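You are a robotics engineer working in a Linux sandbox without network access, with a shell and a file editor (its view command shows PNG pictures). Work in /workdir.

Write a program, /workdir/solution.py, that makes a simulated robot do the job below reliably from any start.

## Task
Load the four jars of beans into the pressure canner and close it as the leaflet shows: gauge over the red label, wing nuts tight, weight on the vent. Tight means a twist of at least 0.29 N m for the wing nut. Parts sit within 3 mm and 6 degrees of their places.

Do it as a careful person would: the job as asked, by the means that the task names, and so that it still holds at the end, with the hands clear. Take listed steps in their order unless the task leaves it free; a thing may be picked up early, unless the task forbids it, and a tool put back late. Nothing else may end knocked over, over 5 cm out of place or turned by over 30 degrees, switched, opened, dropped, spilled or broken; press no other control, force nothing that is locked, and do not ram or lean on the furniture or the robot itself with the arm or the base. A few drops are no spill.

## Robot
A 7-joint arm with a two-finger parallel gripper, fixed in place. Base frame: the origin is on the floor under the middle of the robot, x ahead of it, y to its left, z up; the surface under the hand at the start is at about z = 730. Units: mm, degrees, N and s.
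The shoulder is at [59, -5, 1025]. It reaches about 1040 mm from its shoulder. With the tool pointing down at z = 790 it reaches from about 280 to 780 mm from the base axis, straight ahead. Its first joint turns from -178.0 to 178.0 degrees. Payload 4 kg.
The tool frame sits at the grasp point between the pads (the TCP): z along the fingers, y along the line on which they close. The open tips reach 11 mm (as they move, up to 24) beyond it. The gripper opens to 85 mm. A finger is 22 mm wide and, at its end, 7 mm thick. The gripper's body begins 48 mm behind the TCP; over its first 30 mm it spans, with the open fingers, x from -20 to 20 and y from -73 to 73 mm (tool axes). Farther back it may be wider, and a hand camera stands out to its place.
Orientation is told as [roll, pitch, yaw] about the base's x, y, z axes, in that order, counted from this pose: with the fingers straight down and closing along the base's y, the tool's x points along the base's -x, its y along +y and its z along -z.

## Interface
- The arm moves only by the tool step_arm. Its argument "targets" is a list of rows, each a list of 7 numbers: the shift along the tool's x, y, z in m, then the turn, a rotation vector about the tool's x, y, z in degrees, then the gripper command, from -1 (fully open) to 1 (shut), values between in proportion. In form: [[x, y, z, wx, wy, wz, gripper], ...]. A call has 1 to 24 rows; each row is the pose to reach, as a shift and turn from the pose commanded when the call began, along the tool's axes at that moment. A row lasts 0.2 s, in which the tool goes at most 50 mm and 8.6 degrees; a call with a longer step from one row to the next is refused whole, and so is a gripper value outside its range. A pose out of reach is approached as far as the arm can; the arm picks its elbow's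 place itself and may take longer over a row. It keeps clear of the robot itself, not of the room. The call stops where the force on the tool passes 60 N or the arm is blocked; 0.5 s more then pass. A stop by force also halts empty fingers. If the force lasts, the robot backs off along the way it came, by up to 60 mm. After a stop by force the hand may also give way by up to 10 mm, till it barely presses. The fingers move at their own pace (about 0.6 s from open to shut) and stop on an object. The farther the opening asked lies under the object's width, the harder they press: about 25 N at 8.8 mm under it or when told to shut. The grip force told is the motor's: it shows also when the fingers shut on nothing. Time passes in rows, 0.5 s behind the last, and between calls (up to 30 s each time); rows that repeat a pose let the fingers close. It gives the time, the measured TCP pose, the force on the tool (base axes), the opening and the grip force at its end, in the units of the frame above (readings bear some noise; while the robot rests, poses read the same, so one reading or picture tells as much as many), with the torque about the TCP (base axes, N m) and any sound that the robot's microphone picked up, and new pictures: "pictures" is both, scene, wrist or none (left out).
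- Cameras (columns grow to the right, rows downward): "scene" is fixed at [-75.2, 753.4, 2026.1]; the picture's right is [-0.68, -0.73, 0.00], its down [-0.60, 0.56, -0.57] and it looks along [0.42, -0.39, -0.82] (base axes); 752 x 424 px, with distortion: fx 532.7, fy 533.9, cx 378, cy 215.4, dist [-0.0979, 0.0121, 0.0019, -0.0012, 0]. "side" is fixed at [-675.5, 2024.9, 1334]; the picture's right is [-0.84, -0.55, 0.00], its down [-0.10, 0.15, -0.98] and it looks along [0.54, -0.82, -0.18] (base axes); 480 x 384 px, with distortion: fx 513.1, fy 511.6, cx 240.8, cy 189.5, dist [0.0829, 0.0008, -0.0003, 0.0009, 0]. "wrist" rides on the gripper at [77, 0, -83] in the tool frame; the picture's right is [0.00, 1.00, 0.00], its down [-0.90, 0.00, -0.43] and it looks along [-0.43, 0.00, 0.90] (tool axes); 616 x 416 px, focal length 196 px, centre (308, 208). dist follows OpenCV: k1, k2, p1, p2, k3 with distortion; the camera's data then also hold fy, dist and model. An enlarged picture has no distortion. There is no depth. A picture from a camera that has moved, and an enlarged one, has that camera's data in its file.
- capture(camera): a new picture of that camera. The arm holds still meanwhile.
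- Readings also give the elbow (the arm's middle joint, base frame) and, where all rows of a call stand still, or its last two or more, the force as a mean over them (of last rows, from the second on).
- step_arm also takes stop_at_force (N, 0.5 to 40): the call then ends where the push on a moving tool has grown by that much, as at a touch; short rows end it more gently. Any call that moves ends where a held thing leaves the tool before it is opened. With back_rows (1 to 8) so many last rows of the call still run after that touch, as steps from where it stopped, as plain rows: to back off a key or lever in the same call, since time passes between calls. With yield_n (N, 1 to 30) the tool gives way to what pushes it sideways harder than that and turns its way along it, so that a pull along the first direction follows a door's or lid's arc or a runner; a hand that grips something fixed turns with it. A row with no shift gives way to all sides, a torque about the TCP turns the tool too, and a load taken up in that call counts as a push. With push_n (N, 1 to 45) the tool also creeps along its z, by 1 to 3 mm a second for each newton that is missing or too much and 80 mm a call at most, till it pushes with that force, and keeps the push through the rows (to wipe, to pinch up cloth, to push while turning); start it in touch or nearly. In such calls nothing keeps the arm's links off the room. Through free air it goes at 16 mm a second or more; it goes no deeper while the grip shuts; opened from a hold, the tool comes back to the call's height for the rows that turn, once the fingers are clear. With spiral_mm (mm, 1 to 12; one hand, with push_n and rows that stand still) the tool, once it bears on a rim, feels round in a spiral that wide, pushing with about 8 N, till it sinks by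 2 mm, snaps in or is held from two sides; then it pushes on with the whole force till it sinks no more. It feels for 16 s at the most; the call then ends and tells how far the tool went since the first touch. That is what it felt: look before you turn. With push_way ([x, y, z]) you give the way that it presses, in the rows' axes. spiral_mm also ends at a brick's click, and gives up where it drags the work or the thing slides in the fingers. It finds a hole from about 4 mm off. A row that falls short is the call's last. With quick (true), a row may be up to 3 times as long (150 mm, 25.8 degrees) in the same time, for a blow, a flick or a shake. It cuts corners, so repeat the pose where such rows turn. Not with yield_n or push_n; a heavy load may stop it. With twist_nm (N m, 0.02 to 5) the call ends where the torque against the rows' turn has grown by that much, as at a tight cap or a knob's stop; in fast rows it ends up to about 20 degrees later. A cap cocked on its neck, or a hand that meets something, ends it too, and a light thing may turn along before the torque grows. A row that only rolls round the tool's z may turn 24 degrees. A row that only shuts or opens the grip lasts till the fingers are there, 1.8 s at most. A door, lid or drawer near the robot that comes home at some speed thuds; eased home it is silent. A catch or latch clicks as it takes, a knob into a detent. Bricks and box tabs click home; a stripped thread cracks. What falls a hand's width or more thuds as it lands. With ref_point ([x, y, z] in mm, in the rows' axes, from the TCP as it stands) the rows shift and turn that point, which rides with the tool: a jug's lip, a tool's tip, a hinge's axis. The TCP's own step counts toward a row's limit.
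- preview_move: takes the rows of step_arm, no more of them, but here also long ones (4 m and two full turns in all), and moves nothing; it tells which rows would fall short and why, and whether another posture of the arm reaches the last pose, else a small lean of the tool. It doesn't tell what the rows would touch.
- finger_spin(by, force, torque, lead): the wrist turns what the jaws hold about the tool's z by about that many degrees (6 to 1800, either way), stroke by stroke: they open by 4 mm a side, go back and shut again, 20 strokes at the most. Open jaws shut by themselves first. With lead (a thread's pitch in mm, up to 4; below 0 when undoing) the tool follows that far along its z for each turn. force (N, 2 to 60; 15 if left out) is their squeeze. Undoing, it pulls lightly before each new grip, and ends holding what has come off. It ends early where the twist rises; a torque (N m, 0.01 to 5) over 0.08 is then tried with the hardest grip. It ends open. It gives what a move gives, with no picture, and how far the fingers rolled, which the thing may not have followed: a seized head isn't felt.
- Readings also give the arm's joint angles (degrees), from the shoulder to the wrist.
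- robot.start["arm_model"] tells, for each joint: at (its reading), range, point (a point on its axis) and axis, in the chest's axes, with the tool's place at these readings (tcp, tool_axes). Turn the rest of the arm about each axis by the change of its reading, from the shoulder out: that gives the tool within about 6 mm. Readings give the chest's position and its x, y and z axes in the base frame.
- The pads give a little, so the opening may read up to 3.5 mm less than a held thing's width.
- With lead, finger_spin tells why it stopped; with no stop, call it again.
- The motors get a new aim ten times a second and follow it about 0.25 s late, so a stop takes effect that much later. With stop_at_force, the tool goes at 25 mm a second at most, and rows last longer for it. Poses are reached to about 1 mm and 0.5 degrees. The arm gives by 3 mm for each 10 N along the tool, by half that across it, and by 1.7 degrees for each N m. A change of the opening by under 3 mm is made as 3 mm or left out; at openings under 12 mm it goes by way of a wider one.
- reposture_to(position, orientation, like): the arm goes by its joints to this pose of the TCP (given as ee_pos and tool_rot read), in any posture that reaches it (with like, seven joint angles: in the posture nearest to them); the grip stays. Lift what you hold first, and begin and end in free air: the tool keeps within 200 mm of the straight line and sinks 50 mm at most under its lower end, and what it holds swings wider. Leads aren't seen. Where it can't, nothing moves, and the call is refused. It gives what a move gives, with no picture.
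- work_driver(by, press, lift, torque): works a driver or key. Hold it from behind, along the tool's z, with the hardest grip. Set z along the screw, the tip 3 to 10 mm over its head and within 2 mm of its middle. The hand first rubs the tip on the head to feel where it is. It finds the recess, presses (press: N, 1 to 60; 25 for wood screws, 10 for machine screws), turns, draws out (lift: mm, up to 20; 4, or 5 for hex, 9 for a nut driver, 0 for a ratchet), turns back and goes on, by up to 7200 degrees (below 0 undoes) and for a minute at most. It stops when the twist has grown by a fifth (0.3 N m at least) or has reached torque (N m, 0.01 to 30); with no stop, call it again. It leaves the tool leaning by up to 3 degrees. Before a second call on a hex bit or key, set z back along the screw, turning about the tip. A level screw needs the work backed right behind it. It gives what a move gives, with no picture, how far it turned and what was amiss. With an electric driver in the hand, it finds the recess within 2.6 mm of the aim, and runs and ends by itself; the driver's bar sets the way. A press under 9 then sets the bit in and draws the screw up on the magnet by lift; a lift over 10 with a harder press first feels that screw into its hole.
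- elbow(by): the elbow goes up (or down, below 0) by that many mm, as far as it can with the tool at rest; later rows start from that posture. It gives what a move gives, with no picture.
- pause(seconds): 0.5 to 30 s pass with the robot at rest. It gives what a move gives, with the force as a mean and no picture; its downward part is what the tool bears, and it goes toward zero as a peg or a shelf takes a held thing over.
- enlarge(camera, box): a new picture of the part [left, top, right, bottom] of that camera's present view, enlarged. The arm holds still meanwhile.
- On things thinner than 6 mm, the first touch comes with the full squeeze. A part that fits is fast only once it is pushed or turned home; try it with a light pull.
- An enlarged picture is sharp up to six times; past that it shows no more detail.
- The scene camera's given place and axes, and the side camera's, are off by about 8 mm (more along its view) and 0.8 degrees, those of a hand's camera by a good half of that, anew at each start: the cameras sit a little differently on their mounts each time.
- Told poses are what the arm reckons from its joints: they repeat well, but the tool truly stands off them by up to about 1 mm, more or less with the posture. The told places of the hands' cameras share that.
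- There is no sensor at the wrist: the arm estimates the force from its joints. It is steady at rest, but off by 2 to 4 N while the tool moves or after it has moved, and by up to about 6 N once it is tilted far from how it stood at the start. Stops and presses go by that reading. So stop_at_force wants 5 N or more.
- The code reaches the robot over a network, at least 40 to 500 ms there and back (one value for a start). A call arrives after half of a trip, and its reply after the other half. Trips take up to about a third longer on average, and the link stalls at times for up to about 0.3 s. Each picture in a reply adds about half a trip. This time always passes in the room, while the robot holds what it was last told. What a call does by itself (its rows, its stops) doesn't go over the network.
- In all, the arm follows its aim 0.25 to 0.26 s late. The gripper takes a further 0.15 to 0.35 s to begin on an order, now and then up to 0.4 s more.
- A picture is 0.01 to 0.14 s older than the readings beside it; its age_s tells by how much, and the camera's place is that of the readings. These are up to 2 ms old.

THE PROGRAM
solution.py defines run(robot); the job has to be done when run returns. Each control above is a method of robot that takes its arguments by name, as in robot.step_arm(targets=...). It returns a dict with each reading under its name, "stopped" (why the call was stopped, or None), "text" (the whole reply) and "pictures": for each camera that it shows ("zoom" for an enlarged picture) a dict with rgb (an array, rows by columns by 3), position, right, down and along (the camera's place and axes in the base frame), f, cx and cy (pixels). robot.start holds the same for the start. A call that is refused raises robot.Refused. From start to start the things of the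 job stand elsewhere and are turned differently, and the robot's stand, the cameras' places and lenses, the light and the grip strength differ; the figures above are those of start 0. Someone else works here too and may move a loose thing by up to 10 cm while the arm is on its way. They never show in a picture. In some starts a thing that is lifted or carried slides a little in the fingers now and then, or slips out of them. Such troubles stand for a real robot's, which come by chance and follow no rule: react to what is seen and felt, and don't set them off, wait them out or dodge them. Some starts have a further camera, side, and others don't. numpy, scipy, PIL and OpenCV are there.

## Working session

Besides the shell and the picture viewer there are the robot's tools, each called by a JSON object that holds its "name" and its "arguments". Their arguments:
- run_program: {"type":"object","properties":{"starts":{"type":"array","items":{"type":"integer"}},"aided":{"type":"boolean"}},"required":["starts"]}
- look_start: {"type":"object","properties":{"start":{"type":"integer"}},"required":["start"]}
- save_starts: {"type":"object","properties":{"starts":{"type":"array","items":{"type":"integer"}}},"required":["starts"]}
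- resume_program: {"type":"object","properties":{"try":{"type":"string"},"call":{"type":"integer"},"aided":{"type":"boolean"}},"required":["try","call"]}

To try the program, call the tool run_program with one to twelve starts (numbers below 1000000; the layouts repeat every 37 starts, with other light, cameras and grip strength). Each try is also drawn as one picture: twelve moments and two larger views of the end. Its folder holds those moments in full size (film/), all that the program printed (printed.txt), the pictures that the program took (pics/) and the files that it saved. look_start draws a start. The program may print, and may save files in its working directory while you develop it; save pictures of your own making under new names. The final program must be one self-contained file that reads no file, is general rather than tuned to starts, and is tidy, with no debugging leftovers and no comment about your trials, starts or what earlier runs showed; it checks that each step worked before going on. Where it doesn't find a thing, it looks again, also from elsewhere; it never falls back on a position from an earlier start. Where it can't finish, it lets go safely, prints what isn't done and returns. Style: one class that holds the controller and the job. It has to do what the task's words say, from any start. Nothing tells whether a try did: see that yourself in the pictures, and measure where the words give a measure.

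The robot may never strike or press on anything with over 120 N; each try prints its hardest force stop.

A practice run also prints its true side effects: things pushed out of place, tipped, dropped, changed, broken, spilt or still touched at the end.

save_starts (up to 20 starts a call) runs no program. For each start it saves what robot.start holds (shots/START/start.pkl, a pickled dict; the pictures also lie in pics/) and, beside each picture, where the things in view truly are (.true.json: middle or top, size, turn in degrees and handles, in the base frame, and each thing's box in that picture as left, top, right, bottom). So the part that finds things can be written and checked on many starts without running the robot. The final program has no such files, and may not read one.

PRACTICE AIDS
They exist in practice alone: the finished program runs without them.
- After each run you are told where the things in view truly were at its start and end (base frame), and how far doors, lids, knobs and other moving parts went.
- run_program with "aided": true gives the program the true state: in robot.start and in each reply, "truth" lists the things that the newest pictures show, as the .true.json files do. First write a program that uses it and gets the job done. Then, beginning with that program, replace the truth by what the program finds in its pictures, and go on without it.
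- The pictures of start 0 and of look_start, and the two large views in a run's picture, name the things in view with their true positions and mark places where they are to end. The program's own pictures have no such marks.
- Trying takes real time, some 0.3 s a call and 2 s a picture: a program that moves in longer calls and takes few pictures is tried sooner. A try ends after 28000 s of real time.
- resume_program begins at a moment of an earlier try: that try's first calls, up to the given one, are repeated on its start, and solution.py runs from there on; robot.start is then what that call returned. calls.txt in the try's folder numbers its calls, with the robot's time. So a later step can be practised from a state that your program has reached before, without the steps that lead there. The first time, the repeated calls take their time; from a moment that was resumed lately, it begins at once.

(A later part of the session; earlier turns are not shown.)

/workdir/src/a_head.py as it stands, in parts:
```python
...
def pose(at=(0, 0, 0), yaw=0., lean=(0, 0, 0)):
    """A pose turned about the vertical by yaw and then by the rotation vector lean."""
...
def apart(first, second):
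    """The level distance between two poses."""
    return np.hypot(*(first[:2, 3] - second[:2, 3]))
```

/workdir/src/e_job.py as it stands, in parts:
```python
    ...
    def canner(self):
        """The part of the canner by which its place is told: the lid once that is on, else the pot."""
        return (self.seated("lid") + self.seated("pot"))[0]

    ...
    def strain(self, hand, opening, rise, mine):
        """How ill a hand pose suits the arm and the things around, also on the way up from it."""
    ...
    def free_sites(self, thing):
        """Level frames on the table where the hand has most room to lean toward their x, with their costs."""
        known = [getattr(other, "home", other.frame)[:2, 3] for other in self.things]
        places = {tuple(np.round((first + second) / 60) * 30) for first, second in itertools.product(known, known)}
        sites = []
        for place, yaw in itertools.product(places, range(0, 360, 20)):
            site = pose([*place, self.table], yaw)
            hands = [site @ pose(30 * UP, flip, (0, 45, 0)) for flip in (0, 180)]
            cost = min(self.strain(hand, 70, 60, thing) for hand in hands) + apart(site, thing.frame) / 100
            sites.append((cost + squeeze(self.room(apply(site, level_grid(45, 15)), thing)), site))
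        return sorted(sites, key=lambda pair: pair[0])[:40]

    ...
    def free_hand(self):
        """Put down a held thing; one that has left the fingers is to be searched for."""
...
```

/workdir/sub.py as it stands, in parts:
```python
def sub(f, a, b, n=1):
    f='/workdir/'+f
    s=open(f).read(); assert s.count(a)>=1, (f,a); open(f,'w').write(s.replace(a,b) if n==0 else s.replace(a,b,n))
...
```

```bash
cd /workdir; sed -n 380,740p src/e_job.py; cat src/dev_run.py src/final.py
```

```text
        for hold, pitch in itertools.product(shape.fallen.holds, range(-45, 46, 5)):
            point, slant = apply(thing.frame, hold.along * UP), np.radians(abs(pitch))
            depth = min(14, (point[2] - self.table - 1.5 - 11 * np.sin(slant)) / np.cos(slant))
            hand = (pose(point, heading + hold.yaw) @ pose(lean=(0, pitch, 0))
                    @ pose((finger_tip(hold.width) - depth) * UP))
            grasp = np.linalg.inv(thing.frame) @ hand
            if abs(grasp[2, 1]) > .1 and tilt > 100:
                continue
            taking = (self.strain(hand, hold.width + GAPE, 20, thing) + (pitch / 15) ** 2 + squeeze(
                clearance(shape.solids, apply(grasp, np.vstack(hand_blocks(hold.width)[6:]))).min() + 6))
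            for cost, goal in lying + (standing if grasp[2, 2] > .4 else []):
                cost += taking + (np.linalg.norm(split(goal @ grasp)[2]) / 15) ** 2
                if cost < least:
                    cost += self.strain(goal @ grasp, hold.width + 12, 60, thing)
                if cost < least:
                    least, best = cost, (grasp, hold.width, goal)
        print("TURN", thing.kind, round(least, 1), best[1], upright(best[2]), *split(thing.frame @ best[0]), *split(best[2] @ best[0])) #dev
        return best

    def stand_up(self, thing):
        grasp, width, goal = self.plan_turn(thing)
        if self.grip(thing, grasp, width):
            thing.home = goal
            self.go(raised(self.hand, 40), 6)
            self.put_down()

    def fetch(self, kind, seat):
        """Take up a loose thing of this kind, in a grasp that suits the seat."""
        shape = MODELS[kind]
        aimed = not shape.wide
        for attempt in range(14):
            self.keep_posture()
            if self.missing(kind):
                self.search(kind, seat)
            if not self.ready(kind):
                self.stand_up(self.loose(kind)[0])
            elif attempt > 5 or not self.draw_near(kind):
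                thing, grasp, width = self.plan(kind, seat)
                if not aimed:
                    self.aim(kind, self.best_seat(seat, kind, grasp, width)[1], grasp)
                    aimed = True
                if self.grip(thing, grasp, width):
                    self.square_up()
                    self.go(raised(self.hand, 40), 6)
                    return
        raise RuntimeError("the " + kind + " could not be taken")

    def square_up(self):
        """Allow for the pads bringing the held thing upright between them."""
        frame = np.linalg.inv(self.grasp)
        middle = apply(frame, MODELS[self.held.kind].grip[0] * UP)
        roll = np.degrees(np.arctan2(frame[1, 2], frame[2, 2]))
        self.grasp = np.linalg.inv(pose(middle, lean=(roll, 0, 0)) @ pose(-middle) @ frame)

    def watch_held(self):
        """Measure anew how the held thing sits in the hand; it may have slid down or swung between the pads."""
        kind, shape = self.held.kind, MODELS[self.held.kind]
        view = self.close_up(kind, self.held.frame)
        before, pads = view.hand @ np.linalg.inv(self.grasp), view.hand @ pose(-shape.grip[1] * UP)

        def fitted(start):
            frame = self.fit(kind, [view], start, (3, 1, 3, 1.5, 4, 4 * bool(shape.turns)), pads)
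            return self.support(kind, view, frame), frame

        support, after = fitted(before)
        starts = [raised(before, -drop) for drop in (4, 8, 12, 16)]
        if support < .6 and shape.mass > .2:
            starts += [raised(pads @ pose(lean=(0, swing, 0)) @ np.linalg.inv(pads) @ before, -drop)
                       for swing in (-30, -24, -18, -12, -6, 6, 12, 18, 24, 30) for drop in (0, 6)]
        for start in starts:
            other = fitted(start)
            if other[0] > support + .05:
                support, after = fitted(other[1])
        points = self.facing(kind, view, before)[:, :3]
        shifts = self.project(view, apply(after, points)) - self.project(view, apply(before, points))
        slide = np.sqrt((shifts ** 2).sum(1).mean()) / self.scale(view, kind, before)
        print("held", kind, round(support, 2), "slide", round(slide, 2), *gap(pads, after @ np.linalg.inv(before) @ pads), self.versus(kind, after if support > SURE and slide > .35 else before)) #dev
        if support > SURE and slide > .35:
            self.held.frame, self.grasp = after, np.linalg.inv(after) @ view.hand

    def put_down(self):
        """Set the held thing down at its home, which is where it was taken unless another has been chosen."""
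        thing = self.held
        for _ in range(2):
            self.watch_held()
            self.travel(raised(thing.home @ self.grasp, 30))
        self.descend(raised(thing.home @ self.grasp, -15), stride=4.)
        print("down", *gap(thing.home, thing.frame), self.versus(thing.kind, thing.frame)) #dev
        thing.frame = thing.home
        self.let_go()

    def free_hand(self):
        """Put down a held thing; one that has left the fingers is to be searched for."""
        if self.holding():
            with contextlib.suppress(RuntimeError):
                self.put_down()
        if self.held and not self.holding():
            self.forget(self.held)
            self.held = None
        self.rise()

    # -------------------------------------------------------------- placing

    def hover(self, kind, seat):
        """How far over its seat a thing is held while the canner is looked at."""
        return max(MODELS[kind].guide + 23, self.table + 180 - (self.canner().frame @ seat)[2, 3])

    def aim(self, kind, seat, grasp):
        """Bring the hand over a seat, and measure the canner's place from there."""
        for _ in range(3):
            self.travel(raised(self.canner().frame @ seat @ grasp, self.hover(kind, seat)))
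            if self.watch_canner():
                return
            print("canner not seen") #dev
            self.find_canner()
        raise RuntimeError("the canner could not be measured")

    def aim_at_post(self, seat):
        """The seat, corrected by a look at its stud or vent while the held thing is drawn back from it."""
        shape = MODELS[self.held.kind]

        def stand_back(height):
            hand = raised(self.canner().frame @ seat @ self.grasp, height)
            return pose(-35 * toward(split(hand)[1])) @ hand

        def post():
            return self.canner().frame @ pose(seat[:3, 3] * [1, 1, 0])

        for _ in range(3):
            self.travel(stand_back(70))
            self.watch_held()
            if shape.post == "stud":
                ear = self.confirm("ear", post())
                if ear is not None:
                    print("ear", gap(post(), ear)[0]) #dev
                    self.shift_canner(pose(ear[:3, 3] - post()[:3, 3]) @ self.canner().frame)
                    break
            elif self.watch_canner():
                break
            print("post not seen") #dev
            self.find_canner()
        else:
            raise RuntimeError("the " + shape.post + " was not to be seen")
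        self.go(stand_back(shape.guide + 12), 15)
        view = self.close_up(shape.post, post())
        frame = self.fit("ear", [view], post(), (2, 2, 0, 0, 0, 0), spread=2.) if shape.post == "stud" else post()
        frame = self.fit(shape.post, [view], frame, (.6, .6, 0, 0, 0, 0), spread=1.)
        print("post", round(self.support(shape.post, view, frame), 2), gap(post(), frame)[0]) #dev
        return pose(gap(post(), frame)[0]) @ seat

    def seat_held(self, seat):
        """Lower the held thing onto its seat, a pose relative to the canner, and give its pose there."""
        thing, shape = self.held, MODELS[self.held.kind]
        self.watch_held()
        seat = target = self.best_seat(seat, thing.kind, self.grasp, thing.width)[1]
        entry, hover = shape.guide + 8, self.hover(thing.kind, seat)

        def over(height):
            shift = apply(pose(yaw=split(self.hand)[1]), [*offset, height])
            return pose(shift) @ self.canner().frame @ target @ self.grasp

        for attempt, offset in enumerate(SEARCH):
            if attempt % 5 == 0 and shape.post:
                target = self.aim_at_post(seat)
            elif attempt % 5 == 0:
                if shape.wide:
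                    self.find_canner()
                    self.travel(over(hover))
                else:
                    self.aim(thing.kind, seat, self.grasp)
                self.watch_held()
                self.go(over(hover), 10)
                self.descend(over(entry))
            self.go(over(entry), 8)
            self.watch_held()
            self.go(over(entry - 4), 2)
            self.descend(over(-3), stride=2.5 if shape.guide < 40 else 8.)
            self.watch_held()
            left = gap(self.canner().frame @ target, thing.frame)[0][2]
            print("seat", thing.kind, attempt, *gap(self.canner().frame @ target, thing.frame), self.reading["ft_force"]) #dev
            if left < 1.8:
                return self.canner().frame @ target
            self.go(raised(self.hand, entry - left), 4)
        raise RuntimeError("the " + thing.kind + " would not go onto its seat")

    def place(self, seat):
        """Seat the held thing, let go of it and see that it stands right; set it right if it is a little off."""
        thing, shape = self.held, MODELS[self.held.kind]
        wanted = self.seat_held(seat)
        yaw = split(thing.frame)[1]
        if shape.seat_turns > 15:
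            yaw -= wrap(yaw - split(wanted)[1], shape.seat_turns)
        wanted = pose(wanted[:3, 3], yaw)
        for correction in range(3):
            hand = self.hand
            self.let_go()
            thing.frame = self.measure(thing.kind, wanted, spread=4.)
            if thing.frame is None:
                thing.frame = wanted
                self.forget(thing)
                raise RuntimeError("the " + thing.kind + " was not seen on its seat")
            print("placed", thing.kind, *gap(wanted, thing.frame)) #dev
            if not shape.play or alike(wanted, thing.frame, 1.6, 2.5) or correction == 2 or not self.descend(hand):
                break
            self.set_opening(0)
            self.hold(thing, thing.frame)
            self.go(raised(wanted @ self.grasp, 4), 2)
            self.descend(raised(wanted @ self.grasp, -2), stride=2.5)
        thing.seated = True
        return thing

    def bring(self, kind, seat):
        """Bring a thing of this kind to its seat and leave it there, beginning anew after a mishap."""
        for mishaps in itertools.count(1):
            try:
                self.fetch(kind, seat)
                return self.place(seat)
            except (RuntimeError, self.robot.Refused) as mishap:
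                print("MISHAP", mishap, self.hand[:3, 3], self.reading["stopped"]) #dev
                self.free_hand()
                if mishaps == 4 or self.held:
                    raise mishap

    # ------------------------------------------------------------ wing nuts

    def twist_felt(self):
        """The torque with which the work resists a tightening turn of the hand."""
        return float(np.array(self.reading["ft_torque"]) @ self.hand[:3, 2])

    def roll(self, angle, **guard):
        """Turn the hand about its own axis; below zero tightens."""
        count = int(np.ceil(abs(angle) / 7.5))
        return self.follow([self.hand @ pose(yaw=angle * (index + 1) / count) for index in range(count)], **guard)

    def fork(self, nut, side, lifted=False):
        """The hand pose astride a nut, or lifted off it, facing side degrees from straight outward.

        The more the hand has to lean, the deeper it goes, so that its higher finger still meets a wing.
        """
        length, azimuth = finger_tip(FORK_OPENING), self.azimuth(nut.frame)
        middle = apply(nut.frame, 11.5 * UP)
        lean = split(self.within_reach(pose(middle + (length + 28) * UP, azimuth), middle + 24 * UP))[2]
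        slant = np.radians(np.linalg.norm(lean))
        tips = max(nut.frame[2, 3] + 9.5 - 18 * np.sin(slant),
                   self.canner().frame[2, 3] + BOSS_TOP + max(4, 24 * np.sin(slant) - 4))
        back = length + (tips - middle[2]) / np.cos(slant) + lifted * (24 + 20 * slant)
        return pose(middle, azimuth + side, lean) @ pose(back * UP)

    def wing_side(self, nut, near=50.):
        """The side that the fork has to face to pass a nut's wings."""
        return wrap(split(nut.frame)[1] - self.azimuth(nut.frame) - near, 180) + near

    def watch_nut(self, nut):
        """Measure how a nut stands on its stud; tell whether it was where it was thought to be."""
        view = self.close_up("nut", nut.frame)
        frame = self.fit("nut", [view], self.best_turn("nut", view, nut.frame), (.6, .6, .3, 0, 0, 15), spread=3.)
        print("stroke", 0, round(self.support("nut", view, frame), 2), *gap(nut.frame, frame), round(gap(self.canner().frame, frame)[0][2], 1), np.linalg.norm(split(self.hand)[2]).round(1), self.versus("nut", frame)) #dev
        if self.support("nut", view, frame) > SURE:
            nut.frame = frame
            return True
        frame = self.confirm("nut", nut.frame, 50)
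        print("NUT", None if frame is None else gap(nut.frame, frame)) #dev
        if frame is None:
            self.find_canner()
        else:
            self.shift_canner(pose(frame[:3, 3] - nut.frame[:3, 3]) @ self.canner().frame)
            nut.frame = frame
        return False

    def stroke(self, nut, side, idle):
        """Turn the fork from this side to the end of its stroke; tell whether the nut came tight on the way."""
        while True:
            left = FORK_END + 120 - side - wrap(split(self.hand)[1] - self.azimuth(nut.frame) - side + 120)
            if left > -1 or self.roll(left, twist_nm=.45):
                return False
            felt = []
            while len(felt) < 6 or max(felt[-2:]) > .25 and len(felt) < 20:
                self.roll(-2.5)
                felt.append(self.twist_felt() - idle)
                if felt[-1] > .7 or sum(twist > .55 for twist in felt) > 1:
                    print("tight", np.array(felt).round(2), round(idle, 2), self.reading["ft_force"]) #dev
                    return True
            print("false stop", np.array(felt).round(2), self.reading["ft_force"]) #dev

    def tighten(self, nut):
        """Run a wing nut down and tighten it, with the half open fingers astride its wings as a fork."""
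        self.set_opening(FORK_OPENING)
        idle, approach = [], self.travel
        for _ in range(24):
            side = self.wing_side(nut)
            approach(self.fork(nut, side, lifted=True))
            approach = self.go
            idle.append(self.twist_felt())
            if not self.watch_nut(nut):
                approach = self.travel
                continue
            side = self.wing_side(nut, side)
            self.go(self.fork(nut, side, lifted=True))
            self.descend(self.fork(nut, side), stride=4.)
            if not alike(self.hand, self.fork(nut, side), 4, 5):
                print("fork stopped", gap(self.fork(nut, side), self.hand)) #dev
                self.go(self.fork(nut, side, lifted=True), 8)
                continue
            idle.append(self.twist_felt())
            tight = self.stroke(nut, side, np.median(idle))
            end = wrap(split(self.hand)[1] - self.azimuth(nut.frame) - side + 120) + side - 120
            seat = self.canner().frame[2, 3] + BOSS_TOP
            height = max(seat, nut.frame[2, 3] - max(0, side - end - FORK_LAG) / 360 * PITCH)
            nut.frame = pose([*nut.frame[:2, 3], height], self.azimuth(nut.frame) + min(side, end + FORK_LAG))
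            if tight:
                self.go(self.fork(nut, end + 20), 8)
            self.go(self.fork(nut, end + 20, lifted=True), 8)
            if tight and height < seat + 4:
                return
        raise RuntimeError("a wing nut did not come tight")

    # -------------------------------------------------------------- the job

    def find_things(self):
        self.find_pot()
        self.survey(PARTS)

    def load_rack(self):
        self.bring("rack", pose(6 * UP, 45.))

    def load_jars(self):
        """Stand the jars in the rack's rings, the farthest first."""
        place, yaw, _ = split(np.linalg.inv(self.canner().frame) @ self.seated("rack")[0].frame)
        rack = pose([*place[:2] / 2, 14], 45 + wrap(yaw - 45, 90) / 2)
        rings = [rack @ pose(60 * toward(at), at) for at in (0., 90., 180., 270.)]
        for ring_seat in sorted(rings, key=lambda seat: -self.radius(self.canner().frame @ seat)):
            self.bring("jar", ring_seat)

    def put_lid_on(self):
        self.bring("lid", pose(138 * UP))

    def fasten_nuts(self):
        for at in STUDS:
            self.tighten(self.bring("nut", pose(STUD_CIRCLE * toward(at) + 23 * UP)))

    def put_weight_on(self):
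        self.bring("weight", pose([VENT, 0, 35]))

    def work(self):
        """Do the steps in the leaflet's order and leave the hand clear; tell what is not done."""
        steps = [("finding the parts", self.find_things), ("rack in the pot", self.load_rack),
                 ("jars in the rack", self.load_jars), ("lid on, gauge over the label", self.put_lid_on),
                 ("wing nuts tight", self.fasten_nuts), ("weight on the vent", self.put_weight_on)]
        try:
            while steps:
                steps[0][1]()
                del steps[0]
        except (RuntimeError, self.robot.Refused) as trouble:
            print("Not done: " + "; ".join(name for name, _ in steps) + ". Cause: " + str(trouble))
        with contextlib.suppress(RuntimeError, self.robot.Refused):
            self.free_hand()
        return not steps #dev

import json, traceback
np.set_printoptions(precision=1, suppress=True, linewidth=200)
KIND = {'canner pot': 'pot', 'canner lid': 'lid', 'jar rack': 'rack', 'bean jar': 'jar', 'wing nut': 'nut', 'vent weight': 'weight'}
MID = dict(pot=(17, 83.5), lid=(16.5, 38), rack=(0, 62), jar=(0, 52), nut=(0, 12), weight=(0, 20))
class Spy:
    def __init__(self, robot): self._r = robot; self.truth = []; self.n = 0; self.pics = 0
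    def __getattr__(self, name):
        a = getattr(self._r, name)
        if name in ('start', 'Refused'): return a
        def f(*p, **k):
            self.n += 1
            r = a(*p, **k)
            if name in ('capture', 'enlarge'): self.pics += 1; self.truth = [t for t in r.get('truth', []) if t['name'] in KIND]
            return r
        return f
class Dev(Canner):
    log = []
    def versus(self, kind, frame):
        p = apply(frame, [MID[kind][0], 0, MID[kind][1]])
        T = [t for t in self.robot.truth if KIND[t['name']] == kind]
        if not T: return ''
        t = min(T, key=lambda t: np.linalg.norm(t['centre'] - p))
        return 'true%s tilt %s/%.0f' % (t['centre'] - p, t['tilt'], np.linalg.norm(split(frame)[2]))
    def make_view(self, picture, opening):
        import sys
        f = sys._getframe(); names = []
        while f and len(names) < 7:
            names.append(f.f_code.co_name); f = f.f_back
        self.log.append(dict(tag=' '.join(n for n in names if n not in ('make_view', 'snap', 'work', 'run', '<module>')), opening=opening, truth=self.robot.truth, clock=self.reading['clock'], call=self.robot.n, pic=self.robot.pics,
                             mount_error=self.mount_error.tolist(), white=self.white.tolist(), wood=self.wood.tolist(), table=self.table, mount=self.mount.tolist(), offsets=np.array(self.offsets[-9:]).tolist(),
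                             things=[dict(kind=t.kind, frame=t.frame.tolist(), seated=t.seated, held=t is self.held) for t in self.things]))
        return super().make_view(picture, opening)
    def note(self, reply):
        ok = super().note(reply)
        if reply['stopped'] and 'force on the tool changed' not in reply['stopped'] and 'torque grew' not in reply['stopped']: print('  STOP', reply['clock'], reply['stopped'])
        for l in reply['text'].split('\n'):
            if 'sound' in l or 'heard' in l: print('  SOUND', reply['clock'], l)
        return ok
def run(robot):
    import builtins
    lines = []
    globals()['print'] = lambda *a: lines.append('%4d %s' % (c.robot.n, ' '.join(map(str, a))))
    c = Dev.__new__(Dev); c.log = []; c.__init__(Spy(robot))
    try: end = 'DONE' if c.work() else 'FAILED ' + lines[-1]
    except RuntimeError as e: end = 'FAILED %s' % e
    except Exception: end = traceback.format_exc()
    if c.log: c.log[-1]['total'] = c.robot.pics
    json.dump(c.log, open('log.json', 'w'))
    open('dev.txt', 'w').write('\n'.join(lines + [end, '']))
    builtins.print(end, c.reading['clock'])


def run(robot):
    Canner(robot).work()
```

```bash
cd /workdir; cat tmp/e11.py; cat mkexp.py mkres.py sub.py rep.py; cat tmp/h.py; wc -l runs/040_start8/dev.txt; tail -40 runs/040_start8/dev.txt | cut -c1-220
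```

```text
def knock(c, kind, rng):
    shape = MODELS[kind]; c.keep_posture()
    opts = [(c.strain(t.frame @ c.grasp_at(shape, h.yaw, p), h.width + GAPE, 20, t) + rng.uniform(0, 5), t, c.grasp_at(shape, h.yaw, p), h.width, p)
            for t in c.ready(kind) for h in shape.holds if kind != 'nut' or h.width > 40 for p in (-36, 36)]
    _, thing, grasp, width, p = min(opts, key=lambda o: o[0])
    if kind == 'jar': grasp = pose(-20 * UP) @ grasp
    if kind == 'nut': grasp = pose(6 * UP) @ grasp
    if not c.grip(thing, grasp, width): return False
    thing.tipped = True
    c.go(raised(c.hand, 40), 6)
    known = [t.frame[:2, 3] for t in c.things] + [t.frame[:2, 3] for t in c.things if MODELS[t.kind].wide] * 2
    for _ in range(3000):
        a, b = rng.choice(len(known), 2); w = rng.uniform()
        place = np.r_[known[a] * w + known[b] * (1 - w), c.table + shape.fallen.height + shape.top * .3 + 6]
        hand = pose(place, rng.uniform(0, 360)) @ pose(lean=(0, -np.sign(p) * 28, 0)) @ pose(shape.grip[1] * UP)
        if c.strain(hand, width + 30, 60, thing) + squeeze(c.room(level_grid(shape.top * .6 + 25, 10) + [*place[:2], c.table], thing)) < 25: break
    else: c.put_down(); return False
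    c.travel(hand)
    c.held = None; c.forget(thing); c.set_opening(width + 25); c.go(raised(c.hand, 70))
    return True
def experiment(c):
    c.find_things()
    rng = np.random.default_rng(int(c.things[0].frame[0, 3] * 1000))
    res = []
    for kind in ('jar', 'nut', 'weight', 'jar', 'nut', 'weight'):
        try:
            print('=== knock', kind)
            if not c.ready(kind) or not knock(c, kind, rng): continue
            for _ in range(6):
                if c.missing(kind): c.search(kind, pose(138 * UP))
                down = [t for t in c.loose(kind) if not upright(t.frame)]
                if not down: break
                c.keep_posture(); c.stand_up(down[0])
            c.robot.capture(camera='scene')
            print('RESULT', kind, _, [t['tilt'] for t in c.robot.truth if KIND[t['name']] == kind])
        except RuntimeError as e:
            print('RESULT', kind, e); c.free_hand()
    return True
"usage: mkexp.py body.py -> solution.py that runs experiment(c) from the start"
import sys, subprocess
dev = open('/workdir/src/dev_run.py').read().replace("c.work()", "experiment(c)")
open('/workdir/src/dev_tmp.py', 'w').write(dev + open(sys.argv[1]).read())
subprocess.run(['sh', '/workdir/mk.sh', 'dev_tmp'])
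"usage: mkres.py run call body.py -> solution.py that resumes with the state logged at/before that call"
import sys, json, glob, subprocess, pickle
run, call, body = sys.argv[1], int(sys.argv[2]), sys.argv[3]
d = sorted(glob.glob('/workdir/runs/%s*' % run), key=len)[0]
log = json.load(open(d + '/log.json'))
l = dict([l for l in log if l['call'] <= call][-1]); l['truth'] = []
w = json.load(open(d + '/pics/000_wrist.json'))
s = pickle.load(open('/workdir/shots/0/start.pkl', 'rb'))
dev = open('/workdir/src/dev_run.py').read()
dev = dev.replace("c = Dev.__new__(Dev); c.log = []; c.__init__(Spy(robot))", "c = resumed(robot)").replace("c.work()", "experiment(c)")
dev += '''
STATE = json.loads(%r)
def resumed(robot):
    c = Dev.__new__(Dev); c.log = []; c.robot = Spy(robot); c.reading = {}; c.held = None; c.grasp = EYE; c.last_lost = None; c.offsets = STATE.get("offsets", [[.65,.6,-.7]])
    c.note(robot.start); S = STATE
    robot.start.setdefault('pictures', {})
    robot.start['pictures']['wrist'] = dict(rgb=np.zeros((416, 616, 3)), f=%r, cx=%r, cy=%r)
    c.shoulder = np.array([60., 0, 1025]); c.table = S['table']
    for k in ('mount', 'mount_error', 'white', 'wood'): setattr(c, k, np.array(S[k]))
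    if 'offsets' not in S:
        m = c.mount.copy(); c.mount[:3,3] = CAMERA_PLACE
    c.things = [SimpleNamespace(kind=t['kind'], frame=np.array(t['frame']), seated=t['seated'], home=np.array(t["frame"]), width=c.reading['width']) for t in S['things']]
    c.opening = c.reading['width']
    for t, a in zip(c.things, S['things']):
        if a['held']: c.held = t; c.grasp = np.linalg.inv(t.frame) @ c.hand; c.opening = 0
    return c
''' % (json.dumps(l), w['f'], w['cx'], w['cy'])
open('/workdir/src/dev_tmp.py', 'w').write(dev + open(body).read())
subprocess.run(['sh', '/workdir/mk.sh', 'dev_tmp'])
def sub(f, a, b, n=1):
    f='/workdir/'+f
    s=open(f).read(); assert s.count(a)>=1, (f,a); open(f,'w').write(s.replace(a,b) if n==0 else s.replace(a,b,n))
def between(f, a, b, new):
    f='/workdir/'+f
    s=open(f).read(); i=s.index(a); j=s.index(b,i+1) if b else len(s); open(f,'w').write(s[:i]+new+s[j:])
"summary of dev runs: rep.py RUN"
import sys,glob,re
for d in sorted(glob.glob('/workdir/runs/%s_*'%sys.argv[1]),key=lambda d:int(d.split('start')[1])):
    try: L=open(d+'/dev.txt').read().split('\n')
    except: print(d,'no dev'); continue
    print('==',d.split('/')[-1],L[-2][:200],'| strokes',sum(' stroke ' in l for l in L),'| seats',''.join(l.split()[3] for l in L if l[5:10]=='seat '),'| placed',''.join(l.split()[2][0] for l in L if l[5:11]=='placed'))
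    out=[]
    for l in L[:-2]:
        w=l.split()
        if len(w)<2: continue
        odd=w[1] in ('width','fork','false','SOUND','Traceback') or 'not seen' in l or (w[1]=='STOP' and 'held thing left' not in l) or (w[1]=='held' and (float(w[3])<.5 or float(w[5])>2.5)) or (w[1]=='measure' and float(w[3])<.55) or (w[1]=='stroke' and float(w[3])<.55) or w[1].isupper() and w[1]!='STOP'
        if odd: out.append(re.sub(' +',' ',l.replace('; the commanded pose is now the measured one',''))[:150])
    print(*out[:int(sys.argv[2]) if len(sys.argv)>2 else 14],sep='\n') if out else 0
"offline harness"
import sys, json, glob, pickle, os, numpy as np, cv2
sys.path.insert(0,'/workdir')
from mont import mont
SRC=''.join(open('/workdir/src/'+f).read() for f in ('a_head.py','b_models.py','b2_things.py','c_arm.py','d_sight.py','e_job.py') if os.path.exists('/workdir/src/'+f))
exec(SRC)
np.set_printoptions(precision=2, suppress=True, linewidth=200)
KIND = {'canner pot': 'pot', 'canner lid': 'lid', 'jar rack': 'rack', 'bean jar': 'jar', 'wing nut': 'nut', 'vent weight': 'weight'}
def true_pose(t):
    k = KIND[t['name']]; c = np.array([*t['centre'][:2], t['foot_top_z'][0]]); y = t['yaw']
    if k == 'pot': y += 90; c -= 17 * toward(y)
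    if k == 'lid': y += 90; c -= 16.5 * toward(y)
    if k == 'rack': y += 45
    return k, pose(c, y)
def pic(f):
    d=json.load(open(f.replace('.png','.json'))); d['rgb']=cv2.imread(f)[...,::-1].copy(); return d
class Rob: pass
def load(run,only=None,OFF=0):
    s=int(run.rstrip('/').split('start')[-1]); r=Rob()
    r.start=pickle.load(open(f'/workdir/shots/{s%37}/start.pkl','rb'))
    c=Canner(r); log=json.load(open(run+'/log.json')); c.mount=np.array(log[0].get('mount',c.mount))
    files=[f for f in sorted(glob.glob(run+'/pics/*.png'),key=lambda f:int(os.path.basename(f).split('_')[0])) if not os.path.basename(f).startswith('000')]
    V=[];T=[]
    if 'pic' in log[0]: files=[files[len(files)-log[-1]['total']+l['pic']-1] for l in log]
    elif 'call' in log[0]:
        calls=[l.split() for l in open(run+'/calls.txt') if l[0].isdigit()]
        P=[int(w[0]) for w in calls if w[-1] in ('capture','enlarge')]
        off=OFF
        P=P[len(P)-len(files):]
        byn=dict(zip(P,files)); files=[byn[l['call']+off] for l in log]
    for f,l in zip(files,log):
        if only and not only(l): continue
        v=c.make_view(pic(f),l['opening']); v.tag=l['tag']; v.file=f; v.truth=[true_pose(t) for t in l['truth'] if t['name'] in KIND]; v.log=l; V.append(v)
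        for k,P in v.truth:
            if not any(k==kk and apart(P,Q)<3 for kk,Q in T): T.append((k,P))
    return c,V,T
RUNS=sorted(glob.glob('/workdir/runs/01[45]_start*'))
def draw(c,v,pts,im=None,col=(0,255,0),k=2):
    im=cv2.resize(v.rgb[...,::-1],None,fx=k,fy=k,interpolation=cv2.INTER_CUBIC) if im is None else im
    for u in (c.project(v,pts)+.5)*k-.5:
        if abs(u).max()<5000: cv2.circle(im,tuple(int(round(a)) for a in u),1,col,-1)
    return im
def ortho(c,v,frame,z,half,res):
    t=np.arange(-half,half,res)+res/2; X,Y=np.meshgrid(t,-t)
    uv=c.project(v,apply(frame,np.stack([X,Y,z+0*X],-1))).astype(np.float32)
    return cv2.remap(v.rgb[...,::-1],uv[...,0],uv[...,1],cv2.INTER_CUBIC)
def at(c,v):
    l=v.log; c.mount_error=np.array(l['mount_error']); c.white=np.array(l['white']); c.wood=np.array(l['wood']); c.table=l['table']
    c.things=[SimpleNamespace(kind=t['kind'],frame=np.array(t['frame']),seated=t['seated']) for t in l['things']]
    c.held=next((a for a,t in zip(c.things,l['things']) if t['held']),None)
def overlay(c,v,k=1.5):
    at(c,v); im=cv2.resize(v.rgb[...,::-1],None,fx=k,fy=k,interpolation=cv2.INTER_CUBIC)
    for t in c.things: draw(c,v,apply(t.frame,c.visible(t.kind,v,t.frame)[:,:3]),im,k=k,col=(0,255,0) if t is not c.held else (255,0,255))
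    return im
def lastrun(s,n=None): return sorted(glob.glob('/workdir/runs/%s_start%d'%('*' if n is None else '%03d'%n,s)))[-1]
170 runs/040_start8/dev.txt
 950   lying nut 80 [16.8 15.5 15.2] true[ 312.5 -272.8    5. ] tilt 90/90
 958   lying nut 80 [-0.  0.  0.] true[-343.  481.   -1.] tilt 90/90
 986 posture [68.5, 10.7, -37.6, 91.3, 9.1, 59.6, -8.0]
1019 posture [66.4, 35.1, -38.9, 58.9, 26.0, 72.2, -14.5]
1036 posture [12.4, 32.7, 35.7, 60.6, -23.4, 72.2, 13.7]
1039 RESULT nut not found: nut
1039 === knock weight
1051   measure weight 0.52 [0.9 0.2 0. ] [0. 0. 0.] true[-0.4  0.2  0. ] tilt 0/0
1053   measure weight 0.51 [ 0.3 -0.8  0. ] [0. 0. 0.] true[-0.9  0.3  0. ] tilt 0/0
1098   lying weight 80 [2.2 0.7 0.4] true[-88.9 -81.3   6.2] tilt 90/90
1107   lying weight 80 [-0. -0.] true[-84.4  95.5   6.2] tilt 90/90
1115   lying weight 80 [6.8 6.1 5.5] true[133.2 -57.7   6.2] tilt 90/90
1129   lying weight 80 [12.6  9.3  5.1] true[-124.9  -65.3    6.2] tilt 90/90
1145   lying weight 80 [2.  1.  0.9] true[ 27.  357.2   6.2] tilt 90/90
1151   lying weight 80 [2.4 2.  1.7] true[  26.3 -275.3    6.2] tilt 90/90
1163   lying weight 80 [2.  1.8 1.4] true[291.5  94.7   6.2] tilt 90/90
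1167   lying weight 80 [5.8 5.3 5. ] true[ 181.2 -156.8    6.2] tilt 90/90
1173   lying weight 80 [5.5 5.2 4.7] true[ 61.4 330.1   6.2] tilt 90/90
1179   lying weight 80 [4.7 4.2 3.6] true[ 144.8 -187.1    6.2] tilt 90/90
1196   lying weight 80 [ 0. -0. -0.] true[ -84.6 -188.3    6.2] tilt 90/90
1210   lying weight 80 [-0. -0. -0.] true[-224.7  -46.5    6.2] tilt 90/90
1213   lying weight 80 [3.9 3.6 3.6] true[ 289.  -299.3    6.2] tilt 90/90
1222   lying weight 80 [1.1] true[-379.3  279.9    6.2] tilt 90/90
1233   lying weight 80 [6.  5.5 5.2] true[330.3  63.7   6.2] tilt 90/90
1238   lying weight 80 [4.2 2.3 2.2] true[-89.4 482.8   6.2] tilt 90/90
1244   lying weight 80 [3.7 3.3 1.9] true[ -88.7 -369.3    6.2] tilt 90/90
1256   lying weight 80 [2.4 2.2 1.8] true[ 49.8 364.2   6.2] tilt 90/90
1263   lying weight 80 [9.3 8.3 7.5] true[ 131.5 -387.9    6.2] tilt 90/90
1273   lying weight 80 [1.7 1.6 1.6] true[-235.9  428.8    6.2] tilt 90/90
1279   lying weight 80 [0.2 0.2 0.1] true[-435.1  226.2    6.2] tilt 90/90
1287   lying weight 80 [0.1 0.1 0.1] true[ 476.6 -340.7    6.2] tilt 90/90
1291   lying weight 80 [4.3 3.5 3. ] true[ 199.  -328.9    6.2] tilt 90/90
1301   lying weight 80 [2.8 2.8 2.5] true[-310.7  356.1    6.2] tilt 90/90
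1308   lying weight 80 [3.2 2.7 2.6] true[-422.   248.5    6.2] tilt 90/90
1315   lying weight 80 [4.  3.7 3.5] true[ 381.7 -483.5    6.2] tilt 90/90
1325   lying weight 80 [2.5 2.2 1.5] true[-510.5  465.2    6.2] tilt 90/90
1388 posture [67.4, 34.8, -37.2, 58.6, 25.3, 72.3, -14.1]
1405 posture [12.6, 32.3, 35.8, 61.0, -23.3, 71.9, 13.9]
1408 RESULT weight not found: weight
DONE
```

```bash
cd /workdir; grep -v "lying .* 80" runs/040_start8/dev.txt | cut -c1-230 | head -80
```

```text
  22 posture [30.5, 39.7, -39.1, 45.2, 27.9, 98.3, 124.7]
  45 === knock jar
  54   measure jar 0.61 [-1.3 -0.8  0. ] [ 0.  0. -0.] true[0.4 0.4 0. ] tilt 0/0
  56   measure jar 0.48 [-0.7 -2.7  0. ] [ 0.  0. -0.] true[0.1 1.4 0. ] tilt 0/0
  64 posture [26.2, 45.5, -36.3, 89.5, -3.0, 56.5, 102.2]
  71   lying jar 15 [50.  49.8 40.8] true[0.2 0.9 0.4] tilt 90/90
  71 FOUND jar [225.5 457.6 758.6] 65.59609388597192 [37.2 82.  -0. ] true[0.2 0.9 0.4] tilt 90/90
  71 TURN jar 28.8 57.2 True [286.1 430.1 764. ] 155.59609388597195 [10.3 22.8 -0. ] [484.2 146.5 796.5] -40.00000000000002 [41.8 49.8 -0. ]
  79   measure jar 0.71 [2.1 0.  1.2] [ 0.  -0.6 -0. ] true[-1.6 -0.   0.4] tilt 90/90
  79 TURN jar 29.4 57.2 True [287.7 430.9 764. ] 155.03884052963224 [10.6 22.7 -0. ] [484.2 146.5 796.5] -40.00000000000003 [41.8 49.8 -0. ]
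  85   measure jar 0.69 [ 0.1  0.  -0.2] [ 0.  -0.2 -0. ] true[-1.4 -0.1  0.4] tilt 90/90
  89   measure jar 0.74 [1.4 0.  0.2] [ 0.  -0.5 -0. ] true[-1.9 -0.9  0.4] tilt 90/90
  91   measure jar 0.75 [0.6 0.  0.7] [ 0.  -0.5 -0. ] true[-2.  -0.9  0.4] tilt 90/90
  93 held jar 0.67 slide 1.58 [-2.1 -0.3 -1.2] [ 2.2  0.5 -0. ] true[-2.9 -0.7  1.8] tilt 90/90
  99 held jar 0.48 slide 1.31 [2.5 0.3 1.8] [-0.9 -0.2 -0. ] true[ 0.8 -0.5 -1.7] tilt 1/0
 102 down [0.1 0.1 1.7] [ 0.  -0.1 -0.1] true[ 0.9 -1.  26.3] tilt 1/0
 105 RESULT jar 2 [0, 0, 0, 0]
 105 === knock nut
 117   measure nut 0.77 [0.4 0.6 0. ] [ 0.   0.  -1.2] true[-0.3  0.1  0. ] tilt 0/0
 119   measure nut 0.79 [-0.6  0.8  0. ] [ 0.   0.  -0.7] true[-0.1  0.1  0. ] tilt 0/0
 151   lying nut 15 [31.2 28.7 27.7] true[-44.  -49.9   0. ] tilt 0/90
 449 posture [67.6, 34.5, -36.1, 58.7, 24.3, 71.9, -13.4]
 465 posture [12.8, 32.5, 36.4, 60.9, -23.7, 72.0, 13.9]
 468 RESULT nut not found: nut
 468 === knock weight
 479   measure weight 0.6 [ 0.6 -0.3  0. ] [ 0.  0. -0.] true[-0.1  0.6  0. ] tilt 0/0
 481   measure weight 0.58 [ 0.  -0.3  0. ] [ 0.  0. -0.] true[0.5 0.6 0. ] tilt 0/0
 501   lying weight 15 [64.4 61.6 57.3] true[ 0.6 -0.4  0.2] tilt 87/90
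 501 FOUND weight [708.7  75.5 745.8] -173.40424958763995 [-89.4 -10.3   0. ] true[ 0.6 -0.4  0.2] tilt 87/90
 501 TURN weight 54.6 40.0 False [706.4  95.4 754.9] 6.595750412360056 [ 0.  0. -0.] [630.2 121.  754.9] -10.000000000000004 [ 0.  0. -0.]
 508   measure weight 0.63 [-0.6  0.  -1.2] [-0.   0.8  0. ] true[0.1 0.7 0.2] tilt 87/90
 512   measure weight 0.64 [-0.9  0.  -0. ] [-0.   1.4  0. ] true[-0.3  0.7  0.2] tilt 87/90
 514   measure weight 0.63 [-0.4  0.  -0.6] [ 0. -0. -0.] true[-0.3  0.2  0.2] tilt 89/90
 516 held weight 0.6 slide 0.42 [-1.   0.1 -0.7] [-0.2  2.8 -0. ] true[-0.1 -0.5  1. ] tilt 89/90
 520 held weight 0.55 slide 0.89 [-2.6  0.8 -4.3] [ 0.9 -2.3 -0. ] true[ 2.7 -1.7  5.5] tilt 89/90
 523 down [-0.3 -5.5 -0.1] [-0.1 -0.1 -0.2] true[-0.5 -1.8 36.7] tilt 89/90
 525 TURN weight 21.3 31.2 True [631.5 128.4 756.3] -100.0 [-44.3   7.8   0. ] [635.3  80.9 757.5] -60.00000000000001 [39.  22.5 -0. ]
 534   measure weight 0.45 [-4.   0.  -0.7] [ 0.  -1.2 -0. ] true[-1.4 -1.6  0.2] tilt 87/90
 538   measure weight 0.55 [ 0.7  0.  -0.3] [-0.   2.1  0. ] true[ 0.1 -1.5  0.2] tilt 87/90
 540   measure weight 0.54 [ 0.5  0.  -0.2] [ 0.  -0.3 -0. ] true[ 0.  -1.5  0.2] tilt 87/90
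 542 held weight 0.69 slide 0.89 [ 0.8 -0.5 -0.3] [-1.1 -1.7  0. ] true[ 0.  -0.7 -0.1] tilt 87/92
 548 held weight 0.6 slide 0.39 [-0.5  0.3 -0.3] [ 1.3  1.3 -0. ] true[-0.   0.1  0.4] tilt 5/1
 551 down [-0.4 -0.2  0.1] [ 0.1  0.1 -0.1] true[ 0.8 -0.4 29.9] tilt 5/0
 554 RESULT weight 2 [0]
 554 === knock jar
 564   measure jar 0.62 [-2.6  0.6  0. ] [0. 0. 0.] true[ 2.1 -0.1  0. ] tilt 0/0
 566   measure jar 0.54 [-2.5 -0.6  0. ] [0. 0. 0.] true[1.7 0.1 0. ] tilt 0/0
 575 posture [25.9, 51.4, -42.4, 80.7, 6.4, 67.8, 108.2]
 583   lying jar 15 [69.2 56.5 38.9] true[ 0.6  0.7 -0.6] tilt 91/90
 583 FOUND jar [234.1 444.9 758.6] 80.56278928424474 [14.8 88.8 -0. ] true[ 0.6  0.7 -0.6] tilt 91/90
 583 TURN jar 52.1 57.2 False [296.8 434.5 764.5] -9.43721071575526 [-0.8 -4.9  0. ] [245.9 400.3 764.5] 59.99999999999999 [ 4.3 -2.5  0. ]
 589   measure jar 0.68 [0.8 0.  1. ] [-0.  0.  0.] true[-0.5 -0.  -0.6] tilt 91/90
 593   measure jar 0.66 [-0.2  0.   0.6] [ 0. -0. -0.] true[-1.   0.3 -0.6] tilt 91/90
 595   measure jar 0.63 [-0.5  0.   0.4] [ 0.  -0.4 -0. ] true[-1.8  0.9 -0.6] tilt 91/90
 597 held jar 0.76 slide 1.19 [-1.4  0.   0.1] [-0.1  2.   0. ] true[-0.5  0.6 -0.5] tilt 91/92
 601 held jar 0.76 slide 0.14 [-0.1  0.1 -0.1] [-0.2  0.1  0. ] true[-1.1 -0.  -0.3] tilt 89/90
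 604 down [-0.2  0.2  1. ] [0.4 0.  0.2] true[-0.9 -0.1 29.6] tilt 89/90
 606 TURN jar 24.0 57.2 True [247.7 403.3 763.8] 59.99999999999999 [-26.  15.   0.] [327.4 454.5 797. ] -60.00000000000002 [-52. -30.   0.]
 613   measure jar 0.73 [0.5 0.  2.9] [ 0.  -0.4 -0. ] true[-2.5 -1.9 -0.6] tilt 91/90
 617   measure jar 0.7 [-2.   0.  -0.6] [-0.   1.4  0. ] true[-2.8 -1.  -0.6] tilt 91/90
 619   measure jar 0.71 [-1.9  0.  -1. ] [-0.   0.2  0. ] true[-2.5 -1.2 -0.6] tilt 91/90
 621 held jar 0.81 slide 0.82 [-0.3  0.5 -0. ] [ 1.9  1.2 -0. ] true[-1.6 -0.9 -0.1] tilt 91/91
 627 held jar 0.79 slide 0.13 [-0.1 -0.  -0.3] [-0.1 -0.2 -0. ] true[ 0.4 -1.5  0.1] tilt 4/5
 630 down [0.4 0.  1.7] [ 0.8 -2.8 -0. ] true[ 0.4 -1.3 30.4] tilt 4/3
 633 RESULT jar 2 [0, 0, 0, 0]
 633 === knock nut
 646   measure nut 0.77 [0.5 0.2 0. ] [ 0.   0.  -0.3] true[ 0.3 -0.2  0. ] tilt 0/0
 648   measure nut 0.74 [-0.4  0.5  0. ] [ 0.   0.  -0.2] true[0.1 0.2 0. ] tilt 0/0
 672   lying nut 15 [69.2 67.3 64.2] true[ 0.  -0.5 -1. ] tilt 90/90
 672 FOUND nut [558.3 241.4 742. ] 54.15763092514565 [74.5 50.5 -0. ] true[ 0.  -0.5 -1. ] tilt 90/90
 986 posture [68.5, 10.7, -37.6, 91.3, 9.1, 59.6, -8.0]
1019 posture [66.4, 35.1, -38.9, 58.9, 26.0, 72.2, -14.5]
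1036 posture [12.4, 32.7, 35.7, 60.6, -23.4, 72.2, 13.7]
1039 RESULT nut not found: nut
1039 === knock weight
1051   measure weight 0.52 [0.9 0.2 0. ] [0. 0. 0.] true[-0.4  0.2  0. ] tilt 0/0
1053   measure weight 0.51 [ 0.3 -0.8  0. ] [0. 0. 0.] true[-0.9  0.3  0. ] tilt 0/0
1388 posture [67.4, 34.8, -37.2, 58.6, 25.3, 72.3, -14.1]
1405 posture [12.6, 32.3, 35.8, 61.0, -23.3, 71.9, 13.9]
1408 RESULT weight not found: weight
```

```bash
cd /workdir; python3 - <<'E'
from sub import *
sub('src/e_job.py', '''            site = pose([*place, self.table], yaw)
            hands =''', '''            site = pose([*place, self.table], yaw)
            if apart(site, self.canner().frame) < 150:
                continue
            hands =''')
sub('tmp/e11.py', "        if c.strain(hand, width + 30", "        if apart(pose(place), c.canner().frame) > 170 and c.strain(hand, width + 30")
sub('tmp/e11.py', "('jar', 'nut', 'weight', 'jar', 'nut', 'weight')", "('nut',) * 5")
sub('tmp/e11.py', "print('RESULT', kind, e); c.free_hand()", "print('RESULT', kind, e); c.free_hand(); break")
E
python3 mkexp.py tmp/e11.py
```

```text
1664 solution.py
```

{"name": "run_program", "arguments": {"starts": [8,3,5], "aided": true}}

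```text
start 8: the program ran to its end; ended at 738 s after 423 calls; force stops 0; side effects: none; picture: runs/041_start8/film.png
truly, at the start (base frame, mm): canner pot middle [493.0, 401.0, 813.0], turned 52.0 degrees; jar rack middle [313.0, 625.0, 792.0], turned -40.0 degrees; bean jar middle [78.0, 539.0, 782.0], turned -92.0 degrees; bean jar middle [149.0, 485.0, 782.0], turned -38.0 degrees; bean jar middle [219.0, 422.0, 782.0], turned -9.0 degrees; bean jar middle [312.0, 274.0, 782.0], turned -178.0 degrees; canner lid middle [790.0, 249.0, 768.0], turned -32.0 degrees; vent weight middle [749.0, 12.0, 750.0], turned -26.0 degrees; wing nut middle [395.0, 234.0, 742.0], turned 131.0 degrees; wing nut middle [570.0, 162.0, 742.0], turned -131.0 degrees; wing nut middle [540.0, 88.0, 742.0], turned 90.0 degrees
truly, at the end (base frame, mm): canner pot middle [493.0, 401.0, 813.0], turned 52.0 degrees; jar rack middle [314.0, 627.0, 792.0], turned -40.0 degrees; bean jar middle [78.0, 539.0, 782.0], turned -92.0 degrees; bean jar middle [149.0, 485.0, 782.0], turned -38.0 degrees; bean jar middle [219.0, 422.0, 782.0], turned -9.0 degrees; bean jar middle [312.0, 274.0, 782.0], turned -178.0 degrees; canner lid middle [790.0, 249.0, 768.0], turned -32.0 degrees; vent weight middle [749.0, 12.0, 750.0], turned -26.0 degrees; wing nut middle [395.0, 234.0, 742.0], turned 131.0 degrees; wing nut middle [327.0, 448.0, 742.0], turned 9.0 degrees; wing nut middle [569.0, 118.0, 742.0], turned 11.0 degrees
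DONE 736.2

start 3: the program ran to its end; ended at 338 s after 172 calls; force stops 0; side effects: none; picture: runs/041_start3/film.png
truly, at the start (base frame, mm): canner pot middle [468.0, 372.0, 813.0], turned -40.0 degrees; jar rack middle [283.0, 565.0, 792.0], turned -47.0 degrees; bean jar middle [87.0, 601.0, 782.0], turned -165.0 degrees; bean jar middle [56.0, 470.0, 782.0], turned 99.0 degrees; bean jar middle [159.0, 382.0, 782.0], turned -28.0 degrees; bean jar middle [251.0, 318.0, 782.0], turned -20.0 degrees; canner lid middle [747.0, 153.0, 768.0], turned -91.0 degrees; vent weight middle [612.0, -63.0, 750.0], turned 36.0 degrees; wing nut middle [309.0, 269.0, 742.0], turned -161.0 degrees; wing nut middle [415.0, 124.0, 742.0], turned 3.0 degrees; wing nut middle [544.0, 38.0, 742.0], turned 156.0 degrees
truly, at the end (base frame, mm): canner pot middle [468.0, 372.0, 813.0], turned -40.0 degrees; jar rack middle [287.0, 567.0, 792.0], turned -46.0 degrees; bean jar middle [87.0, 601.0, 782.0], turned -165.0 degrees; bean jar middle [56.0, 470.0, 782.0], turned 99.0 degrees; bean jar middle [159.0, 382.0, 782.0], turned -28.0 degrees; bean jar middle [251.0, 318.0, 782.0], turned -20.0 degrees; canner lid middle [747.0, 153.0, 768.0], turned -91.0 degrees; vent weight middle [612.0, -63.0, 750.0], turned 36.0 degrees; wing nut middle [309.0, 269.0, 742.0], turned -161.0 degrees; wing nut middle [415.0, 124.0, 742.0], turned 3.0 degrees; wing nut middle [467.0, 98.0, 742.0], turned -3.0 degrees
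DONE 338.4

start 5: the program ran to its end; ended at 427 s after 254 calls; force stops 0; side effects: none; picture: runs/041_start5/film.png
truly, at the start (base frame, mm): canner pot middle [510.0, 472.0, 813.0], turned -49.0 degrees; jar rack middle [252.0, 714.0, 792.0], turned -124.0 degrees; bean jar middle [38.0, 639.0, 782.0], turned 30.0 degrees; bean jar middle [144.0, 553.0, 782.0], turned -46.0 degrees; bean jar middle [238.0, 487.0, 782.0], turned -41.0 degrees; bean jar middle [289.0, 417.0, 782.0], turned 25.0 degrees; canner lid middle [752.0, 272.0, 768.0], turned -130.0 degrees; vent weight middle [693.0, 21.0, 750.0], turned -141.0 degrees; wing nut middle [545.0, 195.0, 742.0], turned 104.0 degrees; wing nut middle [360.0, 346.0, 742.0], turned -11.0 degrees; wing nut middle [537.0, 106.0, 742.0], turned 119.0 degrees
truly, at the end (base frame, mm): canner pot middle [510.0, 472.0, 813.0], turned -49.0 degrees; jar rack middle [252.0, 714.0, 792.0], turned -124.0 degrees; bean jar middle [38.0, 639.0, 782.0], turned 30.0 degrees; bean jar middle [144.0, 553.0, 782.0], turned -46.0 degrees; bean jar middle [238.0, 487.0, 782.0], turned -41.0 degrees; bean jar middle [289.0, 417.0, 782.0], turned 25.0 degrees; canner lid middle [752.0, 272.0, 768.0], turned -130.0 degrees; vent weight middle [693.0, 21.0, 750.0], turned -141.0 degrees; wing nut middle [568.0, 266.0, 742.0], turned 114.0 degrees; wing nut middle [360.0, 346.0, 742.0], turned -11.0 degrees; wing nut middle [542.0, 178.0, 742.0], turned 52.0 degrees
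DONE 426.5
```

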